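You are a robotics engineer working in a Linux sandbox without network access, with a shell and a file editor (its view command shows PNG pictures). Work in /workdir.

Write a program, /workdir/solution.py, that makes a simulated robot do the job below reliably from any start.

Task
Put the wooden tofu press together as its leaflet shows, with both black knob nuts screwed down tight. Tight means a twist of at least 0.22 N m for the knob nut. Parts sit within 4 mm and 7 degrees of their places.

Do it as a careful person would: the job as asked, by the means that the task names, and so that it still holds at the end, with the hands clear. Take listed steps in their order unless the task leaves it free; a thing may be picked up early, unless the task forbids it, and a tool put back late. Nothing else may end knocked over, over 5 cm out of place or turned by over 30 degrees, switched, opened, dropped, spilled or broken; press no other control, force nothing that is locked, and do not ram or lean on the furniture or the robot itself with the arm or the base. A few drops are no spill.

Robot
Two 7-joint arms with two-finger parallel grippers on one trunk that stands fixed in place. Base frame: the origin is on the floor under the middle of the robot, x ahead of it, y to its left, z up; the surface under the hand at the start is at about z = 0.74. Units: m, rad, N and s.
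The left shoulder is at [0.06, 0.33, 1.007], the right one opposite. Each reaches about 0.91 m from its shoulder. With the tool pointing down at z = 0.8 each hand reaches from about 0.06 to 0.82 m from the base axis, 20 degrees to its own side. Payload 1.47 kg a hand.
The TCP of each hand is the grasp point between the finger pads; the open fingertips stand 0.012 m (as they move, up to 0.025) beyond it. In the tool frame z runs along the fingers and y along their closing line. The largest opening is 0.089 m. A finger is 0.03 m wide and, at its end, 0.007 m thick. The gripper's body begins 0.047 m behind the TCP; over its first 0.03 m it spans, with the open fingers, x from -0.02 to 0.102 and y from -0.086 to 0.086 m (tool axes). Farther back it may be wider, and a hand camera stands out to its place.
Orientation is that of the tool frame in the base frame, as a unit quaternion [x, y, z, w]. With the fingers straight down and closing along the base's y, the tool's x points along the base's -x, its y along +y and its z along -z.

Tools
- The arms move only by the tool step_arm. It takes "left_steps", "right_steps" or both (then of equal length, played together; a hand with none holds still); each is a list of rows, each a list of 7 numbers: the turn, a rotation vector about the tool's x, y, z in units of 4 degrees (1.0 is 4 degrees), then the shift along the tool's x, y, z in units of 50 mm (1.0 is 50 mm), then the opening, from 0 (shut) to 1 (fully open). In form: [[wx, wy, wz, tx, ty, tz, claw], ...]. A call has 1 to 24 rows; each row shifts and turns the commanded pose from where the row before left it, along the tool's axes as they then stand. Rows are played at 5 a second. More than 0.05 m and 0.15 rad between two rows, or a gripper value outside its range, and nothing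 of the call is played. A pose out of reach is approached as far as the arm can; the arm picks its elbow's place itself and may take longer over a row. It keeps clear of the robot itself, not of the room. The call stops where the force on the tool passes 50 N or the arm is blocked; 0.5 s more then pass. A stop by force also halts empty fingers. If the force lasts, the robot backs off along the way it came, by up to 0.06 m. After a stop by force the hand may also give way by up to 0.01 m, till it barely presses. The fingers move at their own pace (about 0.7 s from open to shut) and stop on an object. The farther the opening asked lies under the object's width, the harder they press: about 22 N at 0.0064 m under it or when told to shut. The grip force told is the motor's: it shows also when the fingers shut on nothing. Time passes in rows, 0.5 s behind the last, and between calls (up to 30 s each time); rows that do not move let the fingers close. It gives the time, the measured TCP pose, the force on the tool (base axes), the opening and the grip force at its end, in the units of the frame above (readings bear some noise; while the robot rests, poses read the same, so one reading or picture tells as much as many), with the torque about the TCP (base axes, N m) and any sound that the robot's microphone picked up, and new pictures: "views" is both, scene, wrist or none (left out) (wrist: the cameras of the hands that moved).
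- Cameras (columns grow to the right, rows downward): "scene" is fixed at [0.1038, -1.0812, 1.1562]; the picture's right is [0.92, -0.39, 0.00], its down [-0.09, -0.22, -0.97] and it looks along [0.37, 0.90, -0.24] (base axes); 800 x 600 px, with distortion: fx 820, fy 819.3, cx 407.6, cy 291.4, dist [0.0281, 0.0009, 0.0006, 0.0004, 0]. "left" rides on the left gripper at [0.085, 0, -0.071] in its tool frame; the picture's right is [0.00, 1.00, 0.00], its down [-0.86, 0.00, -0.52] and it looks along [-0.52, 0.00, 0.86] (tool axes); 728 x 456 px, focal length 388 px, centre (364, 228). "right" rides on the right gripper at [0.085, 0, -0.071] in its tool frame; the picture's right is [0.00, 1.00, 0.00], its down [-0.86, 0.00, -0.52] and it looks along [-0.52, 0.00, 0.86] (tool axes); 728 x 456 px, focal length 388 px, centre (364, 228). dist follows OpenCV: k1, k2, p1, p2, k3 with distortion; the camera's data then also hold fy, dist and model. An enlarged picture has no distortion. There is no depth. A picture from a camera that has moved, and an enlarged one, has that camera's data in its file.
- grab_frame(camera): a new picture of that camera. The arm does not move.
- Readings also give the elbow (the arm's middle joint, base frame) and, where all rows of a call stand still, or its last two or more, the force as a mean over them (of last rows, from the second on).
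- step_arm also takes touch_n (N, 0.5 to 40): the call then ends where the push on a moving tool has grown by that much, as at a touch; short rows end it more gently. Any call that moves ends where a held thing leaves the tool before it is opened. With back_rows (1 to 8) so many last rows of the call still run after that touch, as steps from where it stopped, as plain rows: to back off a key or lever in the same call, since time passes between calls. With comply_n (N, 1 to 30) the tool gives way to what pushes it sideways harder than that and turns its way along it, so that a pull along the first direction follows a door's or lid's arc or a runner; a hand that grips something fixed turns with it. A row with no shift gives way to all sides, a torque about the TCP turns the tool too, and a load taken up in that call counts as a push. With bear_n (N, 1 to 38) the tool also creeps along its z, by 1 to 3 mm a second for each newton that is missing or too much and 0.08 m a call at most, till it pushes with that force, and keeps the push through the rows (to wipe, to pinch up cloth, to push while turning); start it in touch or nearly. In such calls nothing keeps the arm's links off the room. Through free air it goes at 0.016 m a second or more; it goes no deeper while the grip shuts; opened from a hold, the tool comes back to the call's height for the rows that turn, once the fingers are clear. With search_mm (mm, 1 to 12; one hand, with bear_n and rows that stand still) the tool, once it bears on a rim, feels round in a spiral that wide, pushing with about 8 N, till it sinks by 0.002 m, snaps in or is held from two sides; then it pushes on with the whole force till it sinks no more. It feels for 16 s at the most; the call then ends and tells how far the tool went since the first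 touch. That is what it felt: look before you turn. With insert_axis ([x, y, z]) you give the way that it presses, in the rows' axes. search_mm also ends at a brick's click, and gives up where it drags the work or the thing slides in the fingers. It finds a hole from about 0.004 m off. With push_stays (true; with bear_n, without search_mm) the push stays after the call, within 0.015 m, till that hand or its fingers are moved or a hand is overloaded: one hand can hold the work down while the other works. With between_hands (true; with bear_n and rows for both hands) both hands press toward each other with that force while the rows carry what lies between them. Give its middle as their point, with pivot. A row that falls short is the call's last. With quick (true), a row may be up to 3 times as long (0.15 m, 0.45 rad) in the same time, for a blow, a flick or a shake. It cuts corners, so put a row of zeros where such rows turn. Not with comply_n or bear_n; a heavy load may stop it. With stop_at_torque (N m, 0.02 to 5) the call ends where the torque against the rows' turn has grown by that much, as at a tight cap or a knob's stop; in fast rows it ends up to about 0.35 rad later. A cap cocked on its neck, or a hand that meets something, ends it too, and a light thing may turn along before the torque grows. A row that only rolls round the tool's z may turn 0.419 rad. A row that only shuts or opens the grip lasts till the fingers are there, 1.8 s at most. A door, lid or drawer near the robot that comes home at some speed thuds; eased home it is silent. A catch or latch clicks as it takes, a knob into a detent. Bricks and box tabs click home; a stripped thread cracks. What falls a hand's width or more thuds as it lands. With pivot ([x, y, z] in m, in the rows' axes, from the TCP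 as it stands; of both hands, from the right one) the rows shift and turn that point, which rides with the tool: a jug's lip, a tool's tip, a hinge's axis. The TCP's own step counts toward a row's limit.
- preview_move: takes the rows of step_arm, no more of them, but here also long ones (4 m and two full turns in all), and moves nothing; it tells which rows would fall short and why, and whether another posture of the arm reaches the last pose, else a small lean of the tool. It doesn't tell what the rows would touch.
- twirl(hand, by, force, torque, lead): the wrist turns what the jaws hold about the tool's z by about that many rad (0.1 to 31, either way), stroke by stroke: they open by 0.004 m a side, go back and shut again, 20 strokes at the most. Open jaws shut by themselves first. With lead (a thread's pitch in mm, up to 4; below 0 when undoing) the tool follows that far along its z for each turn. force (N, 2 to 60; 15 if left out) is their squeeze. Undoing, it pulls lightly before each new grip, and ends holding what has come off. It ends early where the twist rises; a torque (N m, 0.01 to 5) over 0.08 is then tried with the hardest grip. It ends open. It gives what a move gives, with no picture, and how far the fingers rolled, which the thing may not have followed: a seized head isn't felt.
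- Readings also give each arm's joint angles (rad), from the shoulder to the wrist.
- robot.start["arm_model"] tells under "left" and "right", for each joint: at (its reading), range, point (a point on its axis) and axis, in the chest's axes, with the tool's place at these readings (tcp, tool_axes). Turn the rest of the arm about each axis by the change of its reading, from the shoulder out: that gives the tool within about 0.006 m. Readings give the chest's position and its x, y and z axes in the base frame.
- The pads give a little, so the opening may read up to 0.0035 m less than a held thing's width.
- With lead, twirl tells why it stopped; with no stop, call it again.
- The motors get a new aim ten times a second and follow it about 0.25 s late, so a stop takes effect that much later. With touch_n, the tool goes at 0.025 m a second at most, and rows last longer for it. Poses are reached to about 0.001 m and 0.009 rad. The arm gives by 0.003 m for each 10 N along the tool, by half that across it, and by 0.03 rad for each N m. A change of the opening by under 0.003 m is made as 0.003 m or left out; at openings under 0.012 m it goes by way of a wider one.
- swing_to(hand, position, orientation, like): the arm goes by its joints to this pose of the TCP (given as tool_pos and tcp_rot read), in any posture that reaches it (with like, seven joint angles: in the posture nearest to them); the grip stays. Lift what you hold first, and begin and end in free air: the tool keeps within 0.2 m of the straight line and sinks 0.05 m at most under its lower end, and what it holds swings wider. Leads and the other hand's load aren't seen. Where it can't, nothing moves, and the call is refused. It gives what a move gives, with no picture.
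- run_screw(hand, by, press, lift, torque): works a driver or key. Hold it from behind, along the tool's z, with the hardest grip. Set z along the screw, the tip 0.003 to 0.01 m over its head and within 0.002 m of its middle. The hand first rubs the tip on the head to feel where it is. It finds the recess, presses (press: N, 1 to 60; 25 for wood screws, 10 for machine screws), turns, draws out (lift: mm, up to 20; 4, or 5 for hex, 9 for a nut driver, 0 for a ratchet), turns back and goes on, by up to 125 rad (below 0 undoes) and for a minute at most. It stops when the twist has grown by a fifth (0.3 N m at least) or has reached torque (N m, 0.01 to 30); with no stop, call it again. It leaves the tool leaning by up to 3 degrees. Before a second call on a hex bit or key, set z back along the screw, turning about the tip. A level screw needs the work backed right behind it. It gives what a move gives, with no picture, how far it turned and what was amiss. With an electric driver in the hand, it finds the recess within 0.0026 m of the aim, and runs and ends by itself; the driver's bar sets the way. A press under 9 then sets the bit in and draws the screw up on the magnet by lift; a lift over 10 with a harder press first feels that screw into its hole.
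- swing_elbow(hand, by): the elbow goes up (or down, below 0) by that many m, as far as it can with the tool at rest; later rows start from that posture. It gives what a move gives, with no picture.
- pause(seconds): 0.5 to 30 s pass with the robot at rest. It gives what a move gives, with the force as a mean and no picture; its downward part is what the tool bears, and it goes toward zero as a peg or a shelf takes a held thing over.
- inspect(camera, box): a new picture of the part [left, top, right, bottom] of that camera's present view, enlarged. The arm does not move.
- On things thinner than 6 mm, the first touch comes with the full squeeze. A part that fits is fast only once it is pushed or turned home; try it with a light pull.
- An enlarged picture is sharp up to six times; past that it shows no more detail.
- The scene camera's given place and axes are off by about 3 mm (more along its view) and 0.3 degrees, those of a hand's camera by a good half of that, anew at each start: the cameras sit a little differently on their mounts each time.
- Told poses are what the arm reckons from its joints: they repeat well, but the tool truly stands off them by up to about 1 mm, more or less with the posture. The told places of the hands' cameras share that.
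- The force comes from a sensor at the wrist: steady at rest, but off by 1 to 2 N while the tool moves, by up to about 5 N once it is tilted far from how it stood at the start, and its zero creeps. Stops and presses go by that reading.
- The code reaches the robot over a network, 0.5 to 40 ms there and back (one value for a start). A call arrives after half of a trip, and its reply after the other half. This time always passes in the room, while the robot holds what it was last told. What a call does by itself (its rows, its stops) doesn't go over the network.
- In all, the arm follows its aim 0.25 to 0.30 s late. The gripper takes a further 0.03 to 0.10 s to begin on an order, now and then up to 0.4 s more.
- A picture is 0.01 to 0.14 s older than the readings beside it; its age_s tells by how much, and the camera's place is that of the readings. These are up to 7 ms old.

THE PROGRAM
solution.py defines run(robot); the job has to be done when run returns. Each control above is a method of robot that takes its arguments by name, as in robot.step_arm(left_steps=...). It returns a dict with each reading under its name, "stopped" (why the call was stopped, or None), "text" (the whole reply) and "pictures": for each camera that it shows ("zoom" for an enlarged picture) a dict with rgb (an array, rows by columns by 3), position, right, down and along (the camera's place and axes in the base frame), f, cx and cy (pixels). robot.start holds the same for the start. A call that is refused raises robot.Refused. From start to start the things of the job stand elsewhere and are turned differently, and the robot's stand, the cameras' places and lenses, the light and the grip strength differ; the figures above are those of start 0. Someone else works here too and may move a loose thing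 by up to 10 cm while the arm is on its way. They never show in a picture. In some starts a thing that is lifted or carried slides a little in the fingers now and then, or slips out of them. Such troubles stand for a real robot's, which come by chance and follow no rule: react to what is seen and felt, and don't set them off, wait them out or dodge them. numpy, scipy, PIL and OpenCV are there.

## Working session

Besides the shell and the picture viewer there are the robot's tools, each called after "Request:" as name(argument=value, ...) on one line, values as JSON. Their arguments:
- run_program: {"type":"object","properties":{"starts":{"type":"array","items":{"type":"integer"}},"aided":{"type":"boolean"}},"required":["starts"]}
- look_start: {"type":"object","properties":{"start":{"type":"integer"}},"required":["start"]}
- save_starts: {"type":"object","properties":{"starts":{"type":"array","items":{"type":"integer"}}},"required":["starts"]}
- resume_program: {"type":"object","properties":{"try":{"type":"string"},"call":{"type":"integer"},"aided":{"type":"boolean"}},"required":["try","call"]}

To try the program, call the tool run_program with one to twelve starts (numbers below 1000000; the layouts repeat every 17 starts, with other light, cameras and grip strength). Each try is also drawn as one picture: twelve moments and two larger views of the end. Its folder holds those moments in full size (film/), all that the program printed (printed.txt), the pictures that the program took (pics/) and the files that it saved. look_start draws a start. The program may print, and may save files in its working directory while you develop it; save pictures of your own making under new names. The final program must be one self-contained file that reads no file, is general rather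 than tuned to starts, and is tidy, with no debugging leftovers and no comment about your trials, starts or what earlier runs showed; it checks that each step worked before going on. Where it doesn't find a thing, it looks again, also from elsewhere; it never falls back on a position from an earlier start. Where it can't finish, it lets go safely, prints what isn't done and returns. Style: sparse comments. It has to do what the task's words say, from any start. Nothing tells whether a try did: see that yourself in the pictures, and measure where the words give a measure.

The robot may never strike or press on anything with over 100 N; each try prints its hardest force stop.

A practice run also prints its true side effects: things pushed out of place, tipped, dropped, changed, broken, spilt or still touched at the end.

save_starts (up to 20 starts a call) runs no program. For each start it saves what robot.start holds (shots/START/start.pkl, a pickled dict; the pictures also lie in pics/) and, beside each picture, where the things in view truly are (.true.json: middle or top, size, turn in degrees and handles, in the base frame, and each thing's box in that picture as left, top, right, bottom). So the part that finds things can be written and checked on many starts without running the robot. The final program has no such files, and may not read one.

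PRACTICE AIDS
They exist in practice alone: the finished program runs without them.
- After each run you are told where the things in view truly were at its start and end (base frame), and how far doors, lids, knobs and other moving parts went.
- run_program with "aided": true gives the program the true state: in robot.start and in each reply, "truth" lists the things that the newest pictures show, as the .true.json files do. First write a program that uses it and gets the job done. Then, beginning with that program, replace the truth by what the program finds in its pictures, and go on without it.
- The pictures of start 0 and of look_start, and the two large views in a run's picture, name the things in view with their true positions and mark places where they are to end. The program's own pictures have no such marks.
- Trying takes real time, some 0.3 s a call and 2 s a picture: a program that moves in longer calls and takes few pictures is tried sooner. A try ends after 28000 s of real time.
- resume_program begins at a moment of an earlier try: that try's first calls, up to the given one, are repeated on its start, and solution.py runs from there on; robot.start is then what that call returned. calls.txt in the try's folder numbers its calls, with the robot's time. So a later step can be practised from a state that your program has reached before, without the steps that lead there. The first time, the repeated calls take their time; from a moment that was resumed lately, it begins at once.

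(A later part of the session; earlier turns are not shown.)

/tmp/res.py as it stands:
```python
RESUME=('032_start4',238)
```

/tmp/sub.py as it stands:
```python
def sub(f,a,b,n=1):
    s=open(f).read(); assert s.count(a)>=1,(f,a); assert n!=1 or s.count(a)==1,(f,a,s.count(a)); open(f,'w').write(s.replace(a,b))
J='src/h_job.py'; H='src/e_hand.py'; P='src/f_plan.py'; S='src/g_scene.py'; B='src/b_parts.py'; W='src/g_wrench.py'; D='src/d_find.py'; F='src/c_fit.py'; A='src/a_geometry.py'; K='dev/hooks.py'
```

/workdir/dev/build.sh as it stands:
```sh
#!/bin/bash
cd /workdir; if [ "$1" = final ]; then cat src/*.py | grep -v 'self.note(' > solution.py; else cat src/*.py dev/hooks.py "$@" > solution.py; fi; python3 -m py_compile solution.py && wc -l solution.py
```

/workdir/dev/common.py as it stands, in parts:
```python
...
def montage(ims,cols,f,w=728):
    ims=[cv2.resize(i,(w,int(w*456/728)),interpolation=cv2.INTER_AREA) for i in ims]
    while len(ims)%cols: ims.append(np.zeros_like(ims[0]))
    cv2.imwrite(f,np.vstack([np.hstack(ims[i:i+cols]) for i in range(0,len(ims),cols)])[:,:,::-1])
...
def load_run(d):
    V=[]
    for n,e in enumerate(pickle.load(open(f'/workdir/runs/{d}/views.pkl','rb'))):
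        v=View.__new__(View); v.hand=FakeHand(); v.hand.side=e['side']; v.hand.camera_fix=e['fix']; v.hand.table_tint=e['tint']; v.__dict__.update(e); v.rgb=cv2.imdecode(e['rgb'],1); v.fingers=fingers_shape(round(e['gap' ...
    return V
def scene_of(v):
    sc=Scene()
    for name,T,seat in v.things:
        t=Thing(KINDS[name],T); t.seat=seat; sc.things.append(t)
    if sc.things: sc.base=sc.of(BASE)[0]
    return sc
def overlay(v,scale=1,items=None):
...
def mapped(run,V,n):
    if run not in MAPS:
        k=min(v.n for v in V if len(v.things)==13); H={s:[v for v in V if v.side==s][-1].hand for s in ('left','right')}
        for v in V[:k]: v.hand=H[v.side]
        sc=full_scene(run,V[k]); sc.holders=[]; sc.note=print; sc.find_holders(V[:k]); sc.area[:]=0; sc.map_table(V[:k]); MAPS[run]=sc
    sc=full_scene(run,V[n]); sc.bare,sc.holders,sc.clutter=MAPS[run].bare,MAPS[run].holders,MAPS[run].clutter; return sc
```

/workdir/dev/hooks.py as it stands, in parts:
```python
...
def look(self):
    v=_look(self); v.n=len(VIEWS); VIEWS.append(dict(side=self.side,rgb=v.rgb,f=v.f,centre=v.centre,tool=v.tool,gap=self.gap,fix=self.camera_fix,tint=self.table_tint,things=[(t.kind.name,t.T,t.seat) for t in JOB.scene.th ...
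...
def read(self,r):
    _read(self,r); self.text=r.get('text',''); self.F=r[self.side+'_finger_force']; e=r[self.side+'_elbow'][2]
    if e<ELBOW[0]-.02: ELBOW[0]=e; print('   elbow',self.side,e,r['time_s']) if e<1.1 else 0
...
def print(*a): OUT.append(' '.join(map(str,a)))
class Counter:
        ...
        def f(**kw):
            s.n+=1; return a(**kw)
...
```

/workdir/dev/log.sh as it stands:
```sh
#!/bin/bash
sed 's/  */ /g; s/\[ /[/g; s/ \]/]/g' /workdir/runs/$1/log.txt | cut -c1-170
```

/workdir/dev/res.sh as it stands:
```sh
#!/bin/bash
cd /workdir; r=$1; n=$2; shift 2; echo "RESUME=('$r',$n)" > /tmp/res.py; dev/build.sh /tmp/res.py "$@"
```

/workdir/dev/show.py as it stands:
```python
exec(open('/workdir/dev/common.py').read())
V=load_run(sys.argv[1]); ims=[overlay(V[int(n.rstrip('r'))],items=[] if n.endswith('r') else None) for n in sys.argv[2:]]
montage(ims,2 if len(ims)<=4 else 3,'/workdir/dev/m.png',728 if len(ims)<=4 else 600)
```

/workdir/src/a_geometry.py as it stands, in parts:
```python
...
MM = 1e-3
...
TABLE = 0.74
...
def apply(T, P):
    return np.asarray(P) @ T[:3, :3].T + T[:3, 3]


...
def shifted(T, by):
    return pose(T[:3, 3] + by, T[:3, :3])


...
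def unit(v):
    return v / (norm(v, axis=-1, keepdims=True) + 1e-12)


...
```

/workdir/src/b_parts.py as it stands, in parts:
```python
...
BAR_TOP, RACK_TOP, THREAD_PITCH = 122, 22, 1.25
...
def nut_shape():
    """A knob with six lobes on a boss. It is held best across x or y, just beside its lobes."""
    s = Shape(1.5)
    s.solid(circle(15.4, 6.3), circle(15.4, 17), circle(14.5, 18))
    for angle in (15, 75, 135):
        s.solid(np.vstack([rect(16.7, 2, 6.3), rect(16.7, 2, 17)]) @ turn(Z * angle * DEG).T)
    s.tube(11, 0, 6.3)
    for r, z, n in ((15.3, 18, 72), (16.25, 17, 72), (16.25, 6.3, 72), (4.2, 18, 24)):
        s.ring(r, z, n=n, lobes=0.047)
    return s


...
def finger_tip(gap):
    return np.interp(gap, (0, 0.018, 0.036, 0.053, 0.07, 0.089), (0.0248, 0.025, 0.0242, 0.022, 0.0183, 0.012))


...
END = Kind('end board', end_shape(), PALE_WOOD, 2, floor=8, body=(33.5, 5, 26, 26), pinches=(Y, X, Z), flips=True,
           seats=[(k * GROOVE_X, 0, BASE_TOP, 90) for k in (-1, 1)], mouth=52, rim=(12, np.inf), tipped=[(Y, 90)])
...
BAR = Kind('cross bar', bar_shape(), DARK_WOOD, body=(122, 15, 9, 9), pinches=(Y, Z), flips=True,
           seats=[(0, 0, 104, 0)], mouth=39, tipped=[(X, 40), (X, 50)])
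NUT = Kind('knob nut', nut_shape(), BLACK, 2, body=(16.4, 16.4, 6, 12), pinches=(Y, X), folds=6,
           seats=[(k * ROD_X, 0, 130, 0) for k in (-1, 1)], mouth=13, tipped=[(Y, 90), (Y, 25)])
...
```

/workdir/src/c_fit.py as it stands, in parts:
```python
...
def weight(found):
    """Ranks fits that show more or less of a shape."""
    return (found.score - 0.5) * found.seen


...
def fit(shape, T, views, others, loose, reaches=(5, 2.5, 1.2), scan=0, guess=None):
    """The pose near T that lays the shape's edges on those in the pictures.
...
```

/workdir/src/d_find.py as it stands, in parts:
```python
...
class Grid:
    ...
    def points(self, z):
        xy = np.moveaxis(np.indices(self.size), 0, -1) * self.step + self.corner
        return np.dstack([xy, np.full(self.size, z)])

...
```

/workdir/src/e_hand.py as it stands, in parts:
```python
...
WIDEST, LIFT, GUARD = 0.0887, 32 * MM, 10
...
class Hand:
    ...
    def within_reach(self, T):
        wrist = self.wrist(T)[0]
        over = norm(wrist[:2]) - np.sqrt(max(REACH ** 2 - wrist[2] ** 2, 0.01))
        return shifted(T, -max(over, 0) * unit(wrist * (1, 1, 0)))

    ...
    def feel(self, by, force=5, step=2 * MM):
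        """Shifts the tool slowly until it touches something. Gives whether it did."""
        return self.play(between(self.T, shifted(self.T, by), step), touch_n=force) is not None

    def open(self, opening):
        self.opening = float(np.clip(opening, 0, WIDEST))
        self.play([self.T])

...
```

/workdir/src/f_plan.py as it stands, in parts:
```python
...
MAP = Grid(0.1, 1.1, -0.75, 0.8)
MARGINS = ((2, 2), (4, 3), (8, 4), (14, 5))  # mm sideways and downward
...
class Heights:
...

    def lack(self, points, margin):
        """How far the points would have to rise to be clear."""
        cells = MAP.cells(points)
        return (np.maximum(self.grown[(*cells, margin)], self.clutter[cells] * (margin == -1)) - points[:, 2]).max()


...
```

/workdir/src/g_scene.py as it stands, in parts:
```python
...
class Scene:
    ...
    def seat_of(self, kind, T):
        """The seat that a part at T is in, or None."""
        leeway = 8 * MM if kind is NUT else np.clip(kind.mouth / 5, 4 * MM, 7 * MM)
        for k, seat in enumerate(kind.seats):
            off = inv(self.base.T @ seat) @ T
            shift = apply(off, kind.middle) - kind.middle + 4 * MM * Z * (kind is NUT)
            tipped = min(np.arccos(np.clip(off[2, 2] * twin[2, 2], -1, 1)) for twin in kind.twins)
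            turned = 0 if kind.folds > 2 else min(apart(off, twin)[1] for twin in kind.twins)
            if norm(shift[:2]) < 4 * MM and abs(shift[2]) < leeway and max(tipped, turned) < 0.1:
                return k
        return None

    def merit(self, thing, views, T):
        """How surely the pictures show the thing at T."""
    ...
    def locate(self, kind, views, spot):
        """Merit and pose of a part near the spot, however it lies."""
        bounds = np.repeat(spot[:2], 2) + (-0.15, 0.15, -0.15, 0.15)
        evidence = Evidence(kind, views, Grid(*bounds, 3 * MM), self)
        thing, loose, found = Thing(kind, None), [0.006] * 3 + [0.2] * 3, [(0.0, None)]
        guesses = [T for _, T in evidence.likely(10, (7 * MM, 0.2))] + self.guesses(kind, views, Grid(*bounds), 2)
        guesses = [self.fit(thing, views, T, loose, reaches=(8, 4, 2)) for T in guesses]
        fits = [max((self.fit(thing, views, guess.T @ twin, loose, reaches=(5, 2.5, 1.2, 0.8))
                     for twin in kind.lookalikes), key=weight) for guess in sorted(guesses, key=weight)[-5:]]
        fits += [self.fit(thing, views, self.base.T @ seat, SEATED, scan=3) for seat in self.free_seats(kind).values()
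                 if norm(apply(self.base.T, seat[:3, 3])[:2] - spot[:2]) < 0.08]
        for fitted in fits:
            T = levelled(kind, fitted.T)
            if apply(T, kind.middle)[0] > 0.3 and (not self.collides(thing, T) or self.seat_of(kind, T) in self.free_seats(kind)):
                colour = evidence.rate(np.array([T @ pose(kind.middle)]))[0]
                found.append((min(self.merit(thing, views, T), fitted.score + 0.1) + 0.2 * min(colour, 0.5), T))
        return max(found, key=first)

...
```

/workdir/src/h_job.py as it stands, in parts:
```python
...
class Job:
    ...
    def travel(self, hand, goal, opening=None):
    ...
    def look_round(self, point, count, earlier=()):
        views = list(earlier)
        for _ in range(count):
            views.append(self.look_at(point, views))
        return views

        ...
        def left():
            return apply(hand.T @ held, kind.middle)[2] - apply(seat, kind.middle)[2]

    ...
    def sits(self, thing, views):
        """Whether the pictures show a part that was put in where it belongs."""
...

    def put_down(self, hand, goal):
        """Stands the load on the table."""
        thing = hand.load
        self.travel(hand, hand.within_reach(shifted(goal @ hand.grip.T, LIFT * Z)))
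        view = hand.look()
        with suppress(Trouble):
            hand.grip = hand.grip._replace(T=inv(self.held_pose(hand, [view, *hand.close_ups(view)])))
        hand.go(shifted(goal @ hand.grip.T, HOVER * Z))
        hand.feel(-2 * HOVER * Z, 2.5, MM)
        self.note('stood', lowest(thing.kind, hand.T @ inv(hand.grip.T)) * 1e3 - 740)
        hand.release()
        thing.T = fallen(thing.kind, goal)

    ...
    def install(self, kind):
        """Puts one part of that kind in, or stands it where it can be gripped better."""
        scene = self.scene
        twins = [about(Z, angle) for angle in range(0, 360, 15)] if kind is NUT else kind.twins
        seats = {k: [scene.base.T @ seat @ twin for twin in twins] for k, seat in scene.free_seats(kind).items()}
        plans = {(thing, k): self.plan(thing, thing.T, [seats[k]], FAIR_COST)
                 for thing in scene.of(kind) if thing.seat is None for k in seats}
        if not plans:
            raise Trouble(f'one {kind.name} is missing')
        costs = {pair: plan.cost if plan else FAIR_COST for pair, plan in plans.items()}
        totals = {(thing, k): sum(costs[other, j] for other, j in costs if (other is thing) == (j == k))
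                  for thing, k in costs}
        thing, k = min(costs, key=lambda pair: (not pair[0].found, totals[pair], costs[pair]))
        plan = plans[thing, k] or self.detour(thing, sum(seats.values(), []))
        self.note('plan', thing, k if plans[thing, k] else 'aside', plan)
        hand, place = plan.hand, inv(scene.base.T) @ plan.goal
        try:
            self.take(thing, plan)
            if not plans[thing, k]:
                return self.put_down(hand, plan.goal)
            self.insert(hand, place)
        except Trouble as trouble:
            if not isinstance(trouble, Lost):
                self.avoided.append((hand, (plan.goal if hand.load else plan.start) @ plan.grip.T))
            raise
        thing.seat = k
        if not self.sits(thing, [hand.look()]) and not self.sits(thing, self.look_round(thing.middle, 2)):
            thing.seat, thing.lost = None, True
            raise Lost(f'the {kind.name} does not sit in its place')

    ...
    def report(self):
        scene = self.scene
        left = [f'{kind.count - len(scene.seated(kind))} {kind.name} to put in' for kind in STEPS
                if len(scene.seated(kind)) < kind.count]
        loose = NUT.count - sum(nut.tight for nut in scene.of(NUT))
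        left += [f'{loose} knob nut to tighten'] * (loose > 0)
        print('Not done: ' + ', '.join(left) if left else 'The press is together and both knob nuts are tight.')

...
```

View /workdir/dev/m.png

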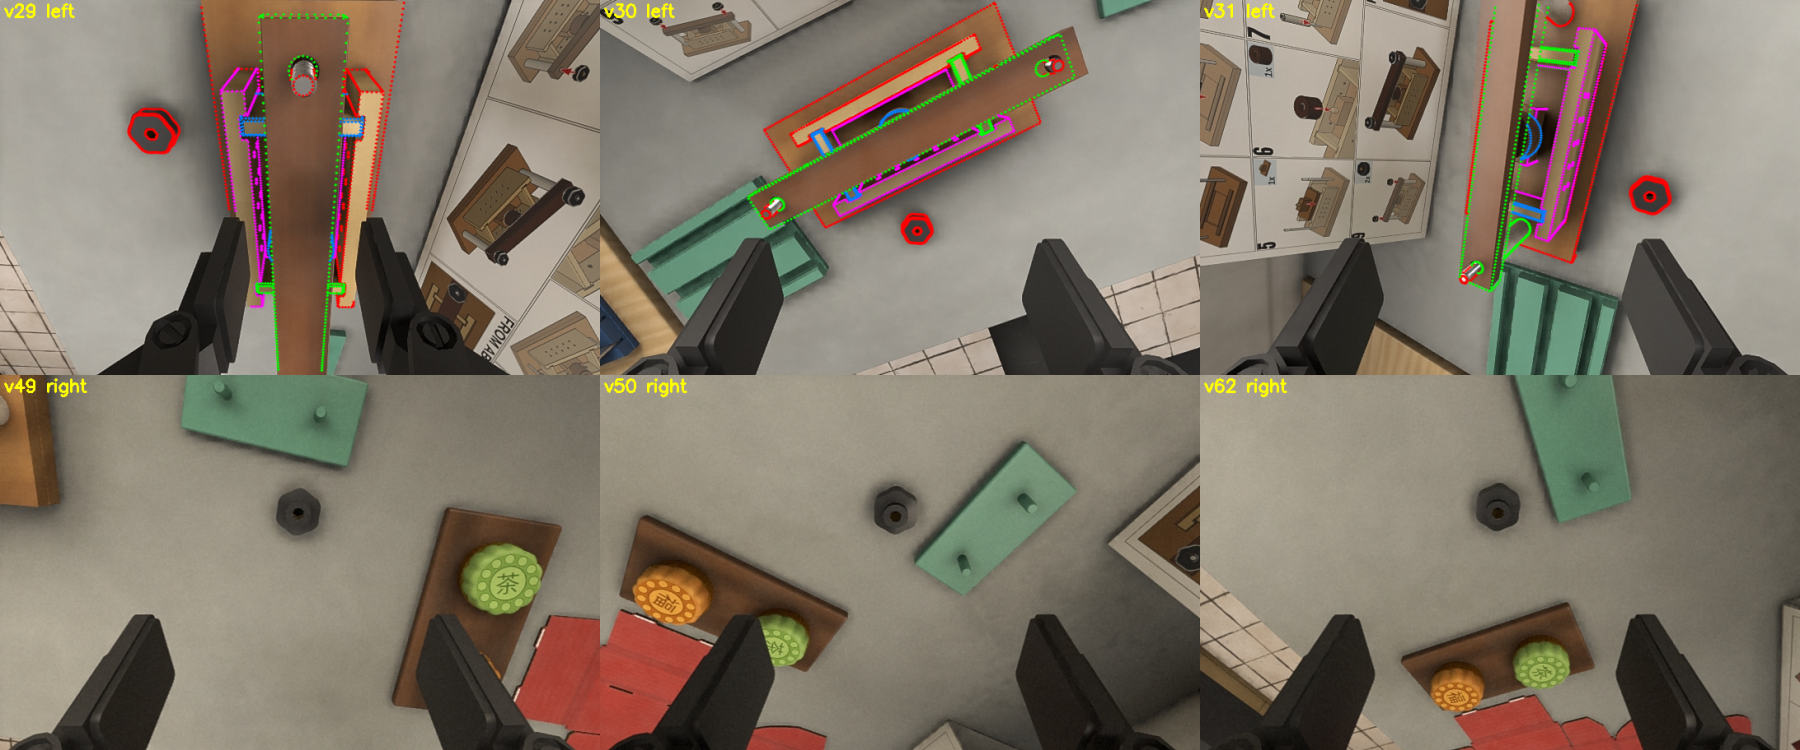

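```bash
cd /workdir; python3 - <<'E'
exec(open('/tmp/sub.py').read())
sub(J,'''        left += [f'{loose} knob nut to tighten'] * (loose > 0)
''','''        if loose:
            left.append(f'{loose} knob nut to tighten')
''')
sub(J,'''        if not self.sits(thing, [hand.look()]) and not self.sits(thing, self.look_round(thing.middle, 2)):
            thing.seat, thing.lost = None, True
''','''        if self.sits(thing, [hand.look()]):
            return
        if kind is BAR:
            self.press_down(hand)
        if not self.sits(thing, self.look_round(thing.middle, 2)):
            thing.seat, thing.lost = None, True
''')
sub(J,'''    def put_down(self, hand, goal):''','''    def press_down(self, hand):
        """Pushes with shut fingers on both ends of a cross bar that has stuck on the rods."""
        for x in (-60, 60):
            over = apply(self.scene.base.T, np.array([x, 0, BAR_TOP]) * MM) + LIFT * Z
            self.travel(hand, hand.within_reach(shifted(hand.T, over - apply(hand.T, finger_tip(0) * Z))), MM)
            hand.feel(-LIFT * Z, 7)

    def put_down(self, hand, goal):''')
sub(S,"leeway = 8 * MM if kind is NUT else np.clip(kind.mouth / 5, 4 * MM, 7 * MM)","leeway = {END: 7, NUT: 8}.get(kind, 4) * MM")
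sub(S,'''        fits = [max((self.fit(thing, views, guess.T @ twin, loose, reaches=(5, 2.5, 1.2, 0.8))
                     for twin in kind.lookalikes), key=weight) for guess in sorted(guesses, key=weight)[-5:]]
''','''        fits = [max((self.fit(thing, views, guess.T @ twin, loose, reaches=(5, 2.5, 1.2, 0.8)) for twin in kind.lookalikes),
                    key=lambda f: weight(f) - afloat(f.T) * f.seen) for guess in sorted(guesses, key=weight)[-5:]]
''')
sub(S,'''                found.append((min(self.merit(thing, views, T), fitted.score + 0.1) + 0.2 * min(colour, 0.5), T))
''','''                merit = min(self.merit(thing, views, T), fitted.score + 0.1)
                found.append((merit + 0.2 * min(colour, 0.5) - afloat(fitted.T), T))
''')
sub(S,'''[(0.0, None)]
''','''[(0.0, None)]
        heights = self.heights()

        def afloat(T):
            return np.interp(heights.air_under(apply(T, kind.shape.skin)), (2.5 * MM, 10 * MM), (0, 0.3))

''')
sub(P,'''    def lack(self, points, margin):''','''    def air_under(self, points):
        """How far the points are from resting on something."""
        cells = MAP.cells(points)
        under = np.maximum(self.grown[(*cells, 1)] - MARGINS[1][1] * MM, self.clutter[cells])
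        return max((points[:, 2] - under).min(), TABLE - points[:, 2].min())

    def lack(self, points, margin):''')
sub(B,"(4.2, 18, 24)):","(4.2, 18, 24), (4.2, 0, 24)):")
E
cat > /tmp/t.py <<'E'
_p3=Hand.play
def p3(self,poses,**o):
    if not self.load or len(poses)<2: return _p3(self,poses,**o)
    for k in range(0,len(poses),3):
        r=_p3(self,poses[k:k+3],**o); v=self.look(); print('v',v.n,(self.T[:3,3]*1e3).round(),self.force,self.torque)
    return r
Hand.play=p3
def hp(self,*a): raise SystemError('stop')
Job.held_pose=hp
E
sed -i "s/k=min(v.n for v in V if len(v.things)==13); H=/k=min(v.n for v in V if len(v.things)==13); k=k or 99; H=/" dev/common.py
cat > dev/x.py <<'E'
exec(open('/workdir/dev/common.py').read())
V0=load_run('032_start4'); m=mapped('032_start4',V0,20); V=load_run('033_start4')
for a,b in((49,51),(49,53),(61,63),(37,39),(71,73),(54,56),(57,58)):
    sc=scene_of(V[b]); sc.bare,sc.holders,sc.clutter,sc.leaflet=m.bare,m.holders,m.clutter,m.leaflet
    spot=apply(V[a].camera,.24*unit(np.array([0,-.15,1]))); mm,T=sc.locate(NUT,V[a:b+1],spot); print(a,b,round(mm,2),T is not None and ((apply(T,NUT.middle)*1e3).round(1),T[2,:3].round(2)))
E
python3 dev/x.py; dev/res.sh 032_start4 238 /tmp/t.py
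```

```text
holders 0.6918934648964015
holders 0.8808417041933946
49 51 0.58 (array([ 641.8, -241.2,  747. ]), array([-0.02,  0.09, -1.  ]))
49 53 0.71 (array([ 641. , -240.1,  752. ]), array([ 0., -0.,  1.]))
61 63 0.98 (array([ 641.2, -240.2,  746. ]), array([-0.,  0., -1.]))
37 39 0.82 (array([538.5, 160.5, 752. ]), array([ 0., -0.,  1.]))
71 73 0.87 (array([ 528.4, -219.4,  752. ]), array([ 0., -0.,  1.]))
54 56 0.33 (array([556.2, -30.2, 868.7]), array([ 0.33, -0.53, -0.78]))
57 58 0.36 (array([ 620.2, -172.7,  847.5]), array([-0.87,  0.13, -0.47]))
2155 solution.py
```

Request:
resume_program(try="032_start4", call=238)

```text
start 4: the program ran to its end; ended at 448 s after 50 calls; force stops 0; side effects: tp lid is still touched; picture: runs/034_start4/film.png
truly, at the start (base frame, m): tofu press base middle [0.671, 0.068, 0.811], turned -87.0 degrees; ribbed drain board middle [0.803, 0.355, 0.749], turned -62.0 degrees; grooved side board middle [0.602, 0.316, 0.779], turned -83.0 degrees; end board middle [0.561, 0.26, 0.774], turned -83.0 degrees; grooved side board middle [0.649, 0.322, 0.779], turned -83.0 degrees; end board middle [0.548, 0.36, 0.774], turned -83.0 degrees; pressing lid middle [0.508, -0.265, 0.767], turned -177.0 degrees; round pressing block middle [0.59, -0.145, 0.753], turned 90.0 degrees; stop sleeve middle [0.712, -0.179, 0.79], turned 86.0 degrees; stop sleeve middle [0.708, -0.243, 0.79], turned 86.0 degrees; cross bar middle [0.47, 0.012, 0.749], turned -98.0 degrees; knob nut middle [0.644, -0.313, 0.749], turned 162.0 degrees; knob nut middle [0.555, 0.099, 0.749], turned 154.0 degrees; green drying rack middle [0.602, 0.316, 0.751], turned -83.0 degrees; baked mooncake middle [0.527, -0.395, 0.761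], turned -100.0 degrees; cooling board middle [0.572, -0.395, 0.745], turned -90.0 degrees
truly, at the end (base frame, m): tofu press base middle [0.67, 0.068, 0.811], turned -86.0 degrees; ribbed drain board middle [0.67, 0.068, 0.768], turned -86.0 degrees; grooved side board middle [0.625, 0.065, 0.786], turned 94.0 degrees; end board middle [0.674, 0.004, 0.79], turned 4.0 degrees; grooved side board middle [0.706, 0.07, 0.785], turned -86.0 degrees; end board middle [0.664, 0.133, 0.79], turned 4.0 degrees; pressing lid middle [0.661, 0.076, 0.86], turned 94.0 degrees; round pressing block middle [0.59, -0.145, 0.753], turned 90.0 degrees; stop sleeve middle [0.712, -0.179, 0.79], turned 86.0 degrees; stop sleeve middle [0.708, -0.243, 0.79], turned 86.0 degrees; cross bar middle [0.47, 0.012, 0.749], turned -98.0 degrees; knob nut middle [0.644, -0.313, 0.749], turned 162.0 degrees; knob nut middle [0.555, 0.099, 0.749], turned 154.0 degrees; tofu press leaflet middle [0.893, 0.041, 0.873], turned -90.0 degrees; green drying rack middle [0.602, 0.316, 0.751], turned -83.0 degrees; green peg stand middle [0.71, -0.211, 0.755], turned -94.0 degrees
truly, parts that move: red gift box left front ear turns from 90 (shut) to 0 (open) degrees: -0 at the start, -0 to -0 on the way, -0 at the end; red gift box front wall turns from 90 (shut) to 0 (open) degrees: 0 at the start, 0 to 0 on the way, 0 at the end
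Trace SystemError: stop
```

```bash
cd /workdir; dev/log.sh 034_start4 | grep '^v\|PLAN' | cut -c1-100; python3 - <<'E'
exec(open('/workdir/dev/common.py').read())
V=load_run('034_start4'); V=[v for v in V if not hasattr(v,'of')]
montage([overlay(v,items=[]) for v in V[1:13]],4,'/workdir/dev/m.png',420)
E
```

```text
PLAN lid [507.66 -265.52 765.] 0 right cost 1.8 tilt 10 lean 0 tip [0. 0. 16.]
v 1 [508. -269. 803.] [-0.6 -0.39 -0.77] [0.08 -0.09 -0.01]
v 2 [508. -268. 811.] [-0.54 -0.36 -0.57] [0.04 -0.05 -0.01]
v 3 [509. -268. 872.] [-0.61 -0.29 -0.57] [0.04 -0.12 -0.02]
v 4 [478. -190. 872.] [-0.7 -0.38 -0.55] [0.07 -0.12 -0.02]
v 5 [498. -130. 873.] [-0.98 -0.34 -0.85] [0.04 -0.15 -0.01]
v 6 [523. -72. 872.] [-0.97 -0.36 -0.84] [0.06 -0.17 0.]
v 7 [549. -12. 872.] [-0.84 -0.17 -0.96] [0.01 -0.14 0.]
v 8 [596. 26. 873.] [-1.01 0.01 -0.9] [0.02 -0.15 0.01]
v 9 [632. 56. 873.] [-1.14 -0.08 -1.1] [0. -0.16 0.]
v 10 [656. 76. 872.] [-1.01 -0.08 -0.98] [0.03 -0.16 0.02]
```

View /workdir/dev/m.png

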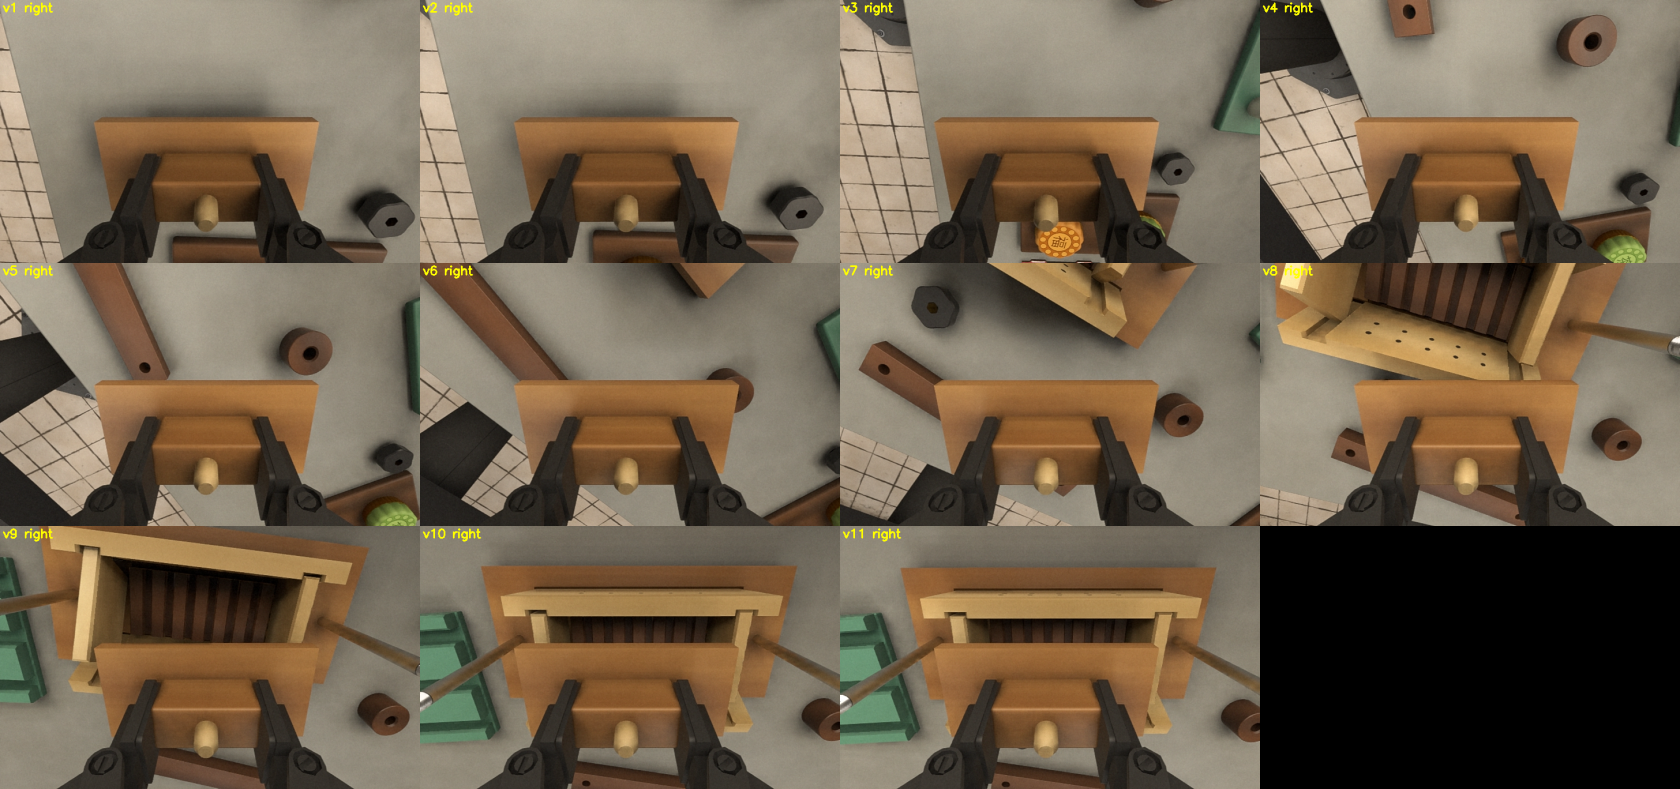

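```bash
cd /workdir; dev/log.sh 032_start4 | sed -n '/@207/,/@238/p' | cut -c1-150; python3 - <<'E'
exec(open('/workdir/dev/common.py').read())
V=load_run('032_start4'); W=load_run('034_start4')
montage([overlay(v,items=[]) for v in (V[30],V[33],V[34],W[8],W[9],V[36])],3,'/workdir/dev/m.png',600)
E
```

```text
@207
PLAN end board [547.63 359.52 774.] 1 left cost 5.3 tilt 30 lean 0 tip [0. 0. 42.]
 refined v31 end board 0.95 [-1.4 1.03 0.31] gap 0.01 F22.4
 v32 0.90 0.91 0.89 3 [-0.6 0.1 -0.6 1.4] b 0.95 0.88 418 m 12
 v33 0.88 0.89 0.88 3 [-0.8 0. -0.5 1.6] b 0.96 0.81 340 m 0.95 mouth 52.1!
 landed 52.1 [-0.4, 0.4, 3.2] [12.4, -5.0, -0.1] 3.8 down 7.3 b 0.85 0.83 306
 IN v34 0.88 n161 [-0.7 0.6 2.7] [1.1 -0.2 0.7]
@238
```

View /workdir/dev/m.png

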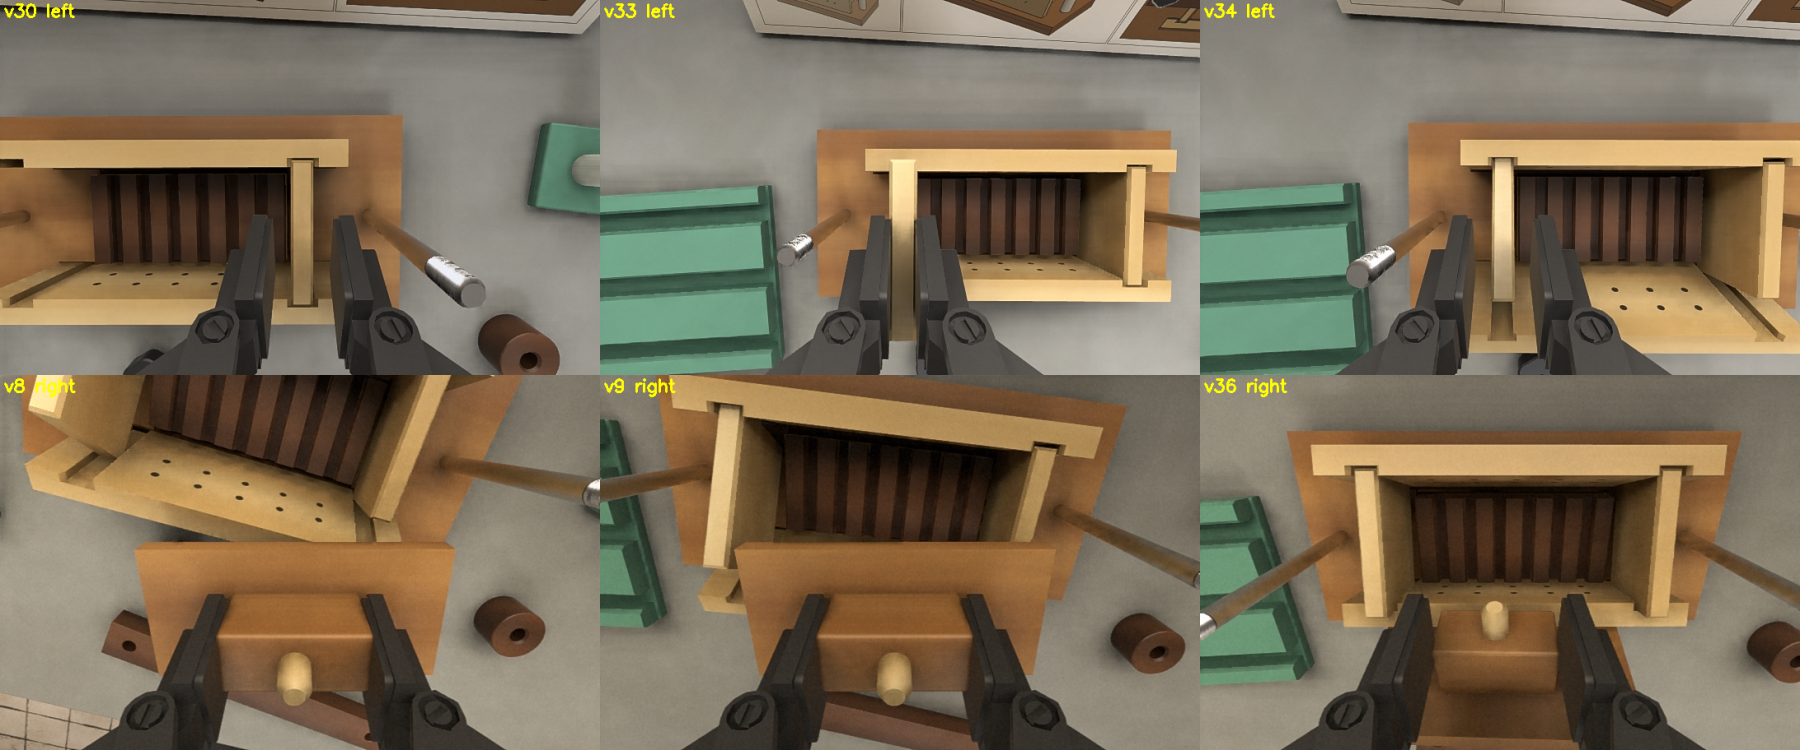

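```bash
cd /workdir; cat > /tmp/t.py <<'E'
_p3=Hand.play
def p3(self,poses,**o):
    if not self.load or len(poses)<12: return _p3(self,poses,**o)
    k=min(i for i,T in enumerate(poses) if T[1,3]>-.02)
    for part in (poses[:k+1],poses[k+1:]):
        r=_p3(self,part,**o); v=self.look(); print('v',v.n,(self.T[:3,3]*1e3).round(),self.force,self.torque,len(part))
    return r
Hand.play=p3
def hp(self,*a): raise SystemError('stop')
Job.held_pose=hp
E
dev/res.sh 032_start4 238 /tmp/t.py
```

```text
2156 solution.py
```

Request:
resume_program(try="032_start4", call=238)

```text
start 4: the program ran to its end; ended at 436 s after 28 calls; force stops 0; side effects: tp lid is still touched; picture: runs/035_start4/film.png
truly, at the start (base frame, m): tofu press base middle [0.671, 0.068, 0.811], turned -87.0 degrees; ribbed drain board middle [0.803, 0.355, 0.749], turned -62.0 degrees; grooved side board middle [0.602, 0.316, 0.779], turned -83.0 degrees; end board middle [0.561, 0.26, 0.774], turned -83.0 degrees; grooved side board middle [0.649, 0.322, 0.779], turned -83.0 degrees; end board middle [0.548, 0.36, 0.774], turned -83.0 degrees; pressing lid middle [0.508, -0.265, 0.767], turned -177.0 degrees; round pressing block middle [0.59, -0.145, 0.753], turned 90.0 degrees; stop sleeve middle [0.712, -0.179, 0.79], turned 86.0 degrees; stop sleeve middle [0.708, -0.243, 0.79], turned 86.0 degrees; cross bar middle [0.47, 0.012, 0.749], turned -98.0 degrees; knob nut middle [0.644, -0.313, 0.749], turned 162.0 degrees; knob nut middle [0.555, 0.099, 0.749], turned 154.0 degrees; green drying rack middle [0.602, 0.316, 0.751], turned -83.0 degrees; baked mooncake middle [0.527, -0.395, 0.761], turned -100.0 degrees; cooling board middle [0.572, -0.395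, 0.745], turned -90.0 degrees
truly, at the end (base frame, m): tofu press base middle [0.67, 0.068, 0.811], turned -86.0 degrees; ribbed drain board middle [0.67, 0.068, 0.768], turned -86.0 degrees; grooved side board middle [0.625, 0.065, 0.786], turned 94.0 degrees; end board middle [0.674, 0.004, 0.79], turned 4.0 degrees; grooved side board middle [0.706, 0.07, 0.785], turned -86.0 degrees; end board middle [0.664, 0.133, 0.79], turned 4.0 degrees; pressing lid middle [0.662, 0.077, 0.86], turned 94.0 degrees; round pressing block middle [0.59, -0.145, 0.753], turned 90.0 degrees; stop sleeve middle [0.712, -0.179, 0.79], turned 86.0 degrees; stop sleeve middle [0.708, -0.243, 0.79], turned 86.0 degrees; cross bar middle [0.47, 0.012, 0.749], turned -98.0 degrees; knob nut middle [0.644, -0.313, 0.749], turned 162.0 degrees; knob nut middle [0.555, 0.099, 0.749], turned 154.0 degrees; tofu press leaflet middle [0.893, 0.041, 0.873], turned -90.0 degrees; green drying rack middle [0.602, 0.316, 0.751], turned -83.0 degrees; green peg stand middle [0.71, -0.211, 0.755], turned -94.0 degrees
truly, parts that move: red gift box left front ear turns from 90 (shut) to 0 (open) degrees: -0 at the start, -0 to -0 on the way, -0 at the end; red gift box front wall turns from 90 (shut) to 0 (open) degrees: 0 at the start, 0 to 0 on the way, 0 at the end
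Trace SystemError: stop
```

```bash
cd /workdir; dev/log.sh 035_start4 | grep '^v\|PLAN' | cut -c1-100; python3 dev/show.py 035_start4 1r 2r
```

```text
PLAN lid [507.66 -265.52 765.] 0 right cost 1.8 tilt 10 lean 0 tip [0. 0. 16.]
v 1 [549. -13. 871.] [-1. -0.31 -0.92] [0.04 -0.15 0.] 12
v 2 [656. 76. 871.] [-1.11 -0.16 -0.88] [0.02 -0.19 0.01] 8
```

View /workdir/dev/m.png

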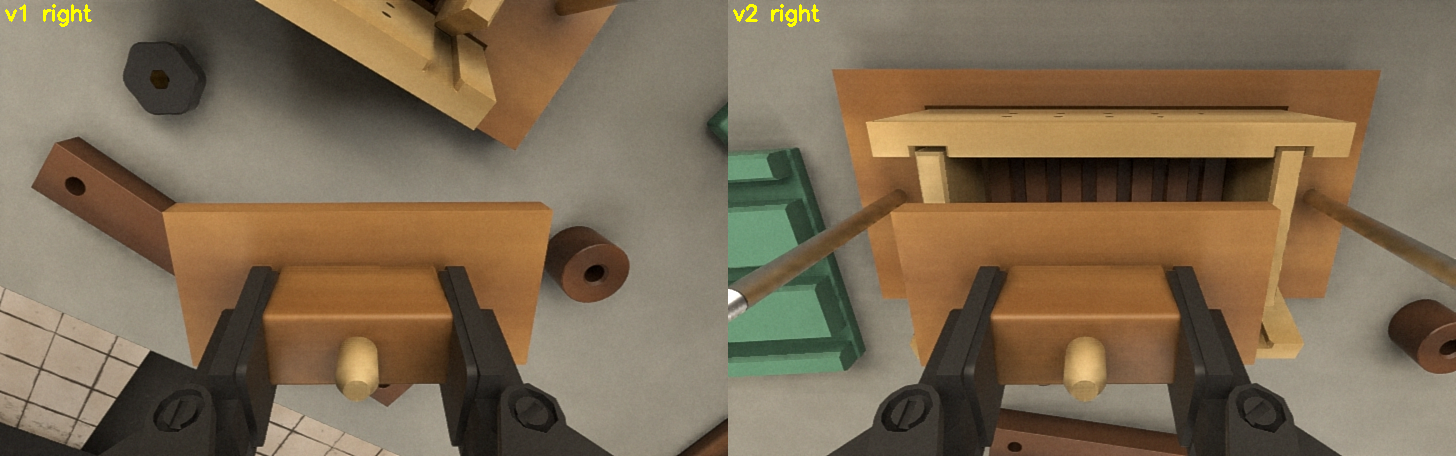

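```bash
cd /workdir; cat > /tmp/t.py <<'E'
_p3=Hand.play
def p3(self,poses,**o):
    if not self.load or len(poses)<12: return _p3(self,poses,**o)
    r=_p3(self,[shifted(T,min(.04,.008*(i+1))*Z) for i,T in enumerate(poses)],**o); print('v',self.text.replace('\n',' | ')[:600]); v=self.look(); raise SystemError('stop')
Hand.play=p3
E
dev/res.sh 032_start4 238 /tmp/t.py
```

```text
2151 solution.py
```

Request:
resume_program(try="032_start4", call=238)

```text
start 4: the program ran to its end; ended at 432 s after 20 calls; force stops 0; side effects: tp lid is still touched; picture: runs/036_start4/film.png
truly, at the start (base frame, m): tofu press base middle [0.671, 0.068, 0.811], turned -87.0 degrees; ribbed drain board middle [0.803, 0.355, 0.749], turned -62.0 degrees; grooved side board middle [0.602, 0.316, 0.779], turned -83.0 degrees; end board middle [0.561, 0.26, 0.774], turned -83.0 degrees; grooved side board middle [0.649, 0.322, 0.779], turned -83.0 degrees; end board middle [0.548, 0.36, 0.774], turned -83.0 degrees; pressing lid middle [0.508, -0.265, 0.767], turned -177.0 degrees; round pressing block middle [0.59, -0.145, 0.753], turned 90.0 degrees; stop sleeve middle [0.712, -0.179, 0.79], turned 86.0 degrees; stop sleeve middle [0.708, -0.243, 0.79], turned 86.0 degrees; cross bar middle [0.47, 0.012, 0.749], turned -98.0 degrees; knob nut middle [0.644, -0.313, 0.749], turned 162.0 degrees; knob nut middle [0.555, 0.099, 0.749], turned 154.0 degrees; green drying rack middle [0.602, 0.316, 0.751], turned -83.0 degrees; baked mooncake middle [0.527, -0.395, 0.761], turned -100.0 degrees; cooling board middle [0.572, -0.395, 0.745], turned -90.0 degrees
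truly, at the end (base frame, m): tofu press base middle [0.67, 0.068, 0.811], turned -86.0 degrees; ribbed drain board middle [0.67, 0.068, 0.768], turned -86.0 degrees; grooved side board middle [0.625, 0.065, 0.786], turned 94.0 degrees; end board middle [0.674, 0.004, 0.79], turned 4.0 degrees; grooved side board middle [0.707, 0.071, 0.785], turned -86.0 degrees; end board middle [0.662, 0.133, 0.8], turned 4.0 degrees; pressing lid middle [0.662, 0.076, 0.9], turned 94.0 degrees; round pressing block middle [0.59, -0.145, 0.753], turned 90.0 degrees; stop sleeve middle [0.712, -0.179, 0.79], turned 86.0 degrees; stop sleeve middle [0.708, -0.243, 0.79], turned 86.0 degrees; cross bar middle [0.47, 0.012, 0.749], turned -98.0 degrees; knob nut middle [0.644, -0.313, 0.749], turned 162.0 degrees; knob nut middle [0.555, 0.099, 0.749], turned 154.0 degrees; tofu press leaflet middle [0.893, 0.041, 0.873], turned -90.0 degrees; green drying rack middle [0.602, 0.316, 0.751], turned -83.0 degrees; green peg stand middle [0.71, -0.211, 0.755], turned -94.0 degrees
truly, parts that move: red gift box left front ear turns from 90 (shut) to 0 (open) degrees: -0 at the start, -0 to -0 on the way, -0 at the end; red gift box front wall turns from 90 (shut) to 0 (open) degrees: 0 at the start, 0 to 0 on the way, 0 at the end
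Trace SystemError: stop
```

```bash
cd /workdir; grep '^v' runs/036_start4/log.txt; python3 dev/show.py 036_start4 1r
```

```text
v time_s: 430.9 | left_tool_pos: [0.4141, 0.5944, 1.0925] | left_tcp_rot: [0.949, 0.316, 0.001, 0.0] | left_force: [0.1, -0.1, -0.5] | left_ft_torque: [0.01, 0.02, 0.01] | left_finger_gap: 0.022 | left_finger_force: 0.1 | left_joint angles: [-0.38, -0.126, -0.239, 1.815, -0.03, 1.447, 0.028] | left_elbow: [0.068, 0.347, 1.3042] | right_tool_pos: [0.6578, 0.0755, 0.9132] | right_tcp_rot: [0.996, 0.03, 0.088, -0.003] | right_force: [-0.9, -0.1, -0.5] | right_ft_torque: [0.02, -0.15, 0.01] | right_finger_gap: 0.048 | right_finger_force: 22.9 | right_joint angles: [0.518, 0.89, 0.211, 0.93, -0.281, 
```

View /workdir/dev/m.png

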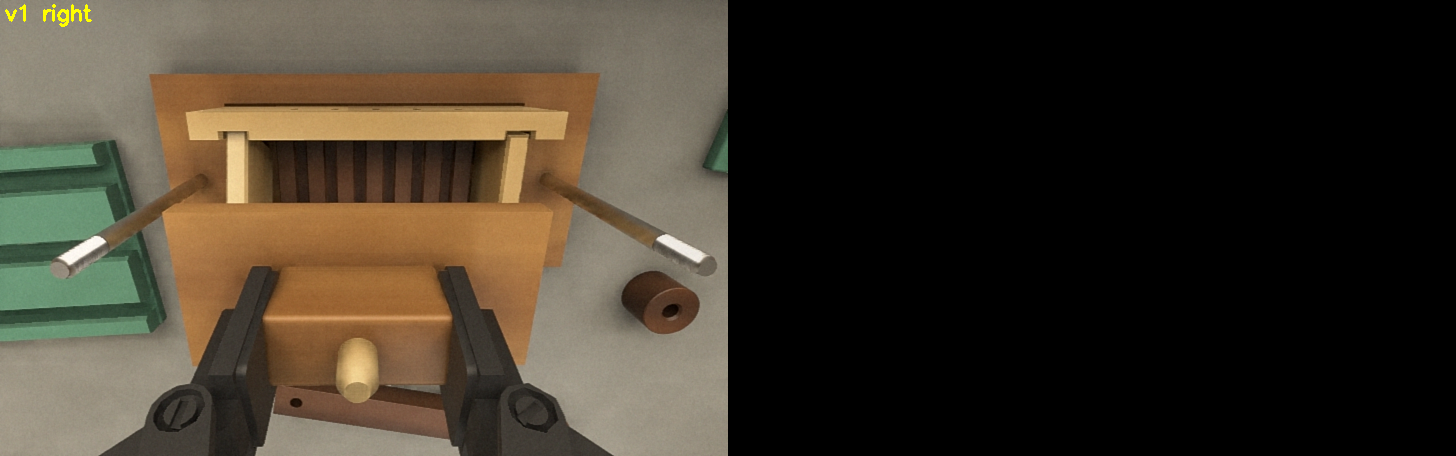

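```bash
cd /workdir; ls runs/036_start4/film runs/035_start4/film | tr '\n' ' '; python3 - <<'E'
import cv2,glob,numpy as np
a=[sorted(glob.glob(f'/workdir/runs/{r}/film/*.png')) for r in ('035_start4','036_start4')]
print(cv2.imread(a[0][-1]).shape)
ims=[cv2.imread(f) for f in (a[0][-2],a[0][-1],a[1][-2],a[1][-1])]
cv2.imwrite('/workdir/dev/m.png',np.vstack([np.hstack(ims[:2]),np.hstack(ims[2:])]))
E
```

```text
runs/035_start4/film: 00_388s.png 01_388s.png 02_388s.png 03_417s.png 04_417s.png 05_417s.png 06_417s.png 07_417s.png 08_417s.png 09_436s.png 10_436s.png 11_436s.png  runs/036_start4/film: 00_388s.png 01_388s.png 02_388s.png 03_417s.png 04_417s.png 05_417s.png 06_417s.png 07_417s.png 08_417s.png 09_432s.png 10_432s.png 11_432s.png (400, 640, 3)
```

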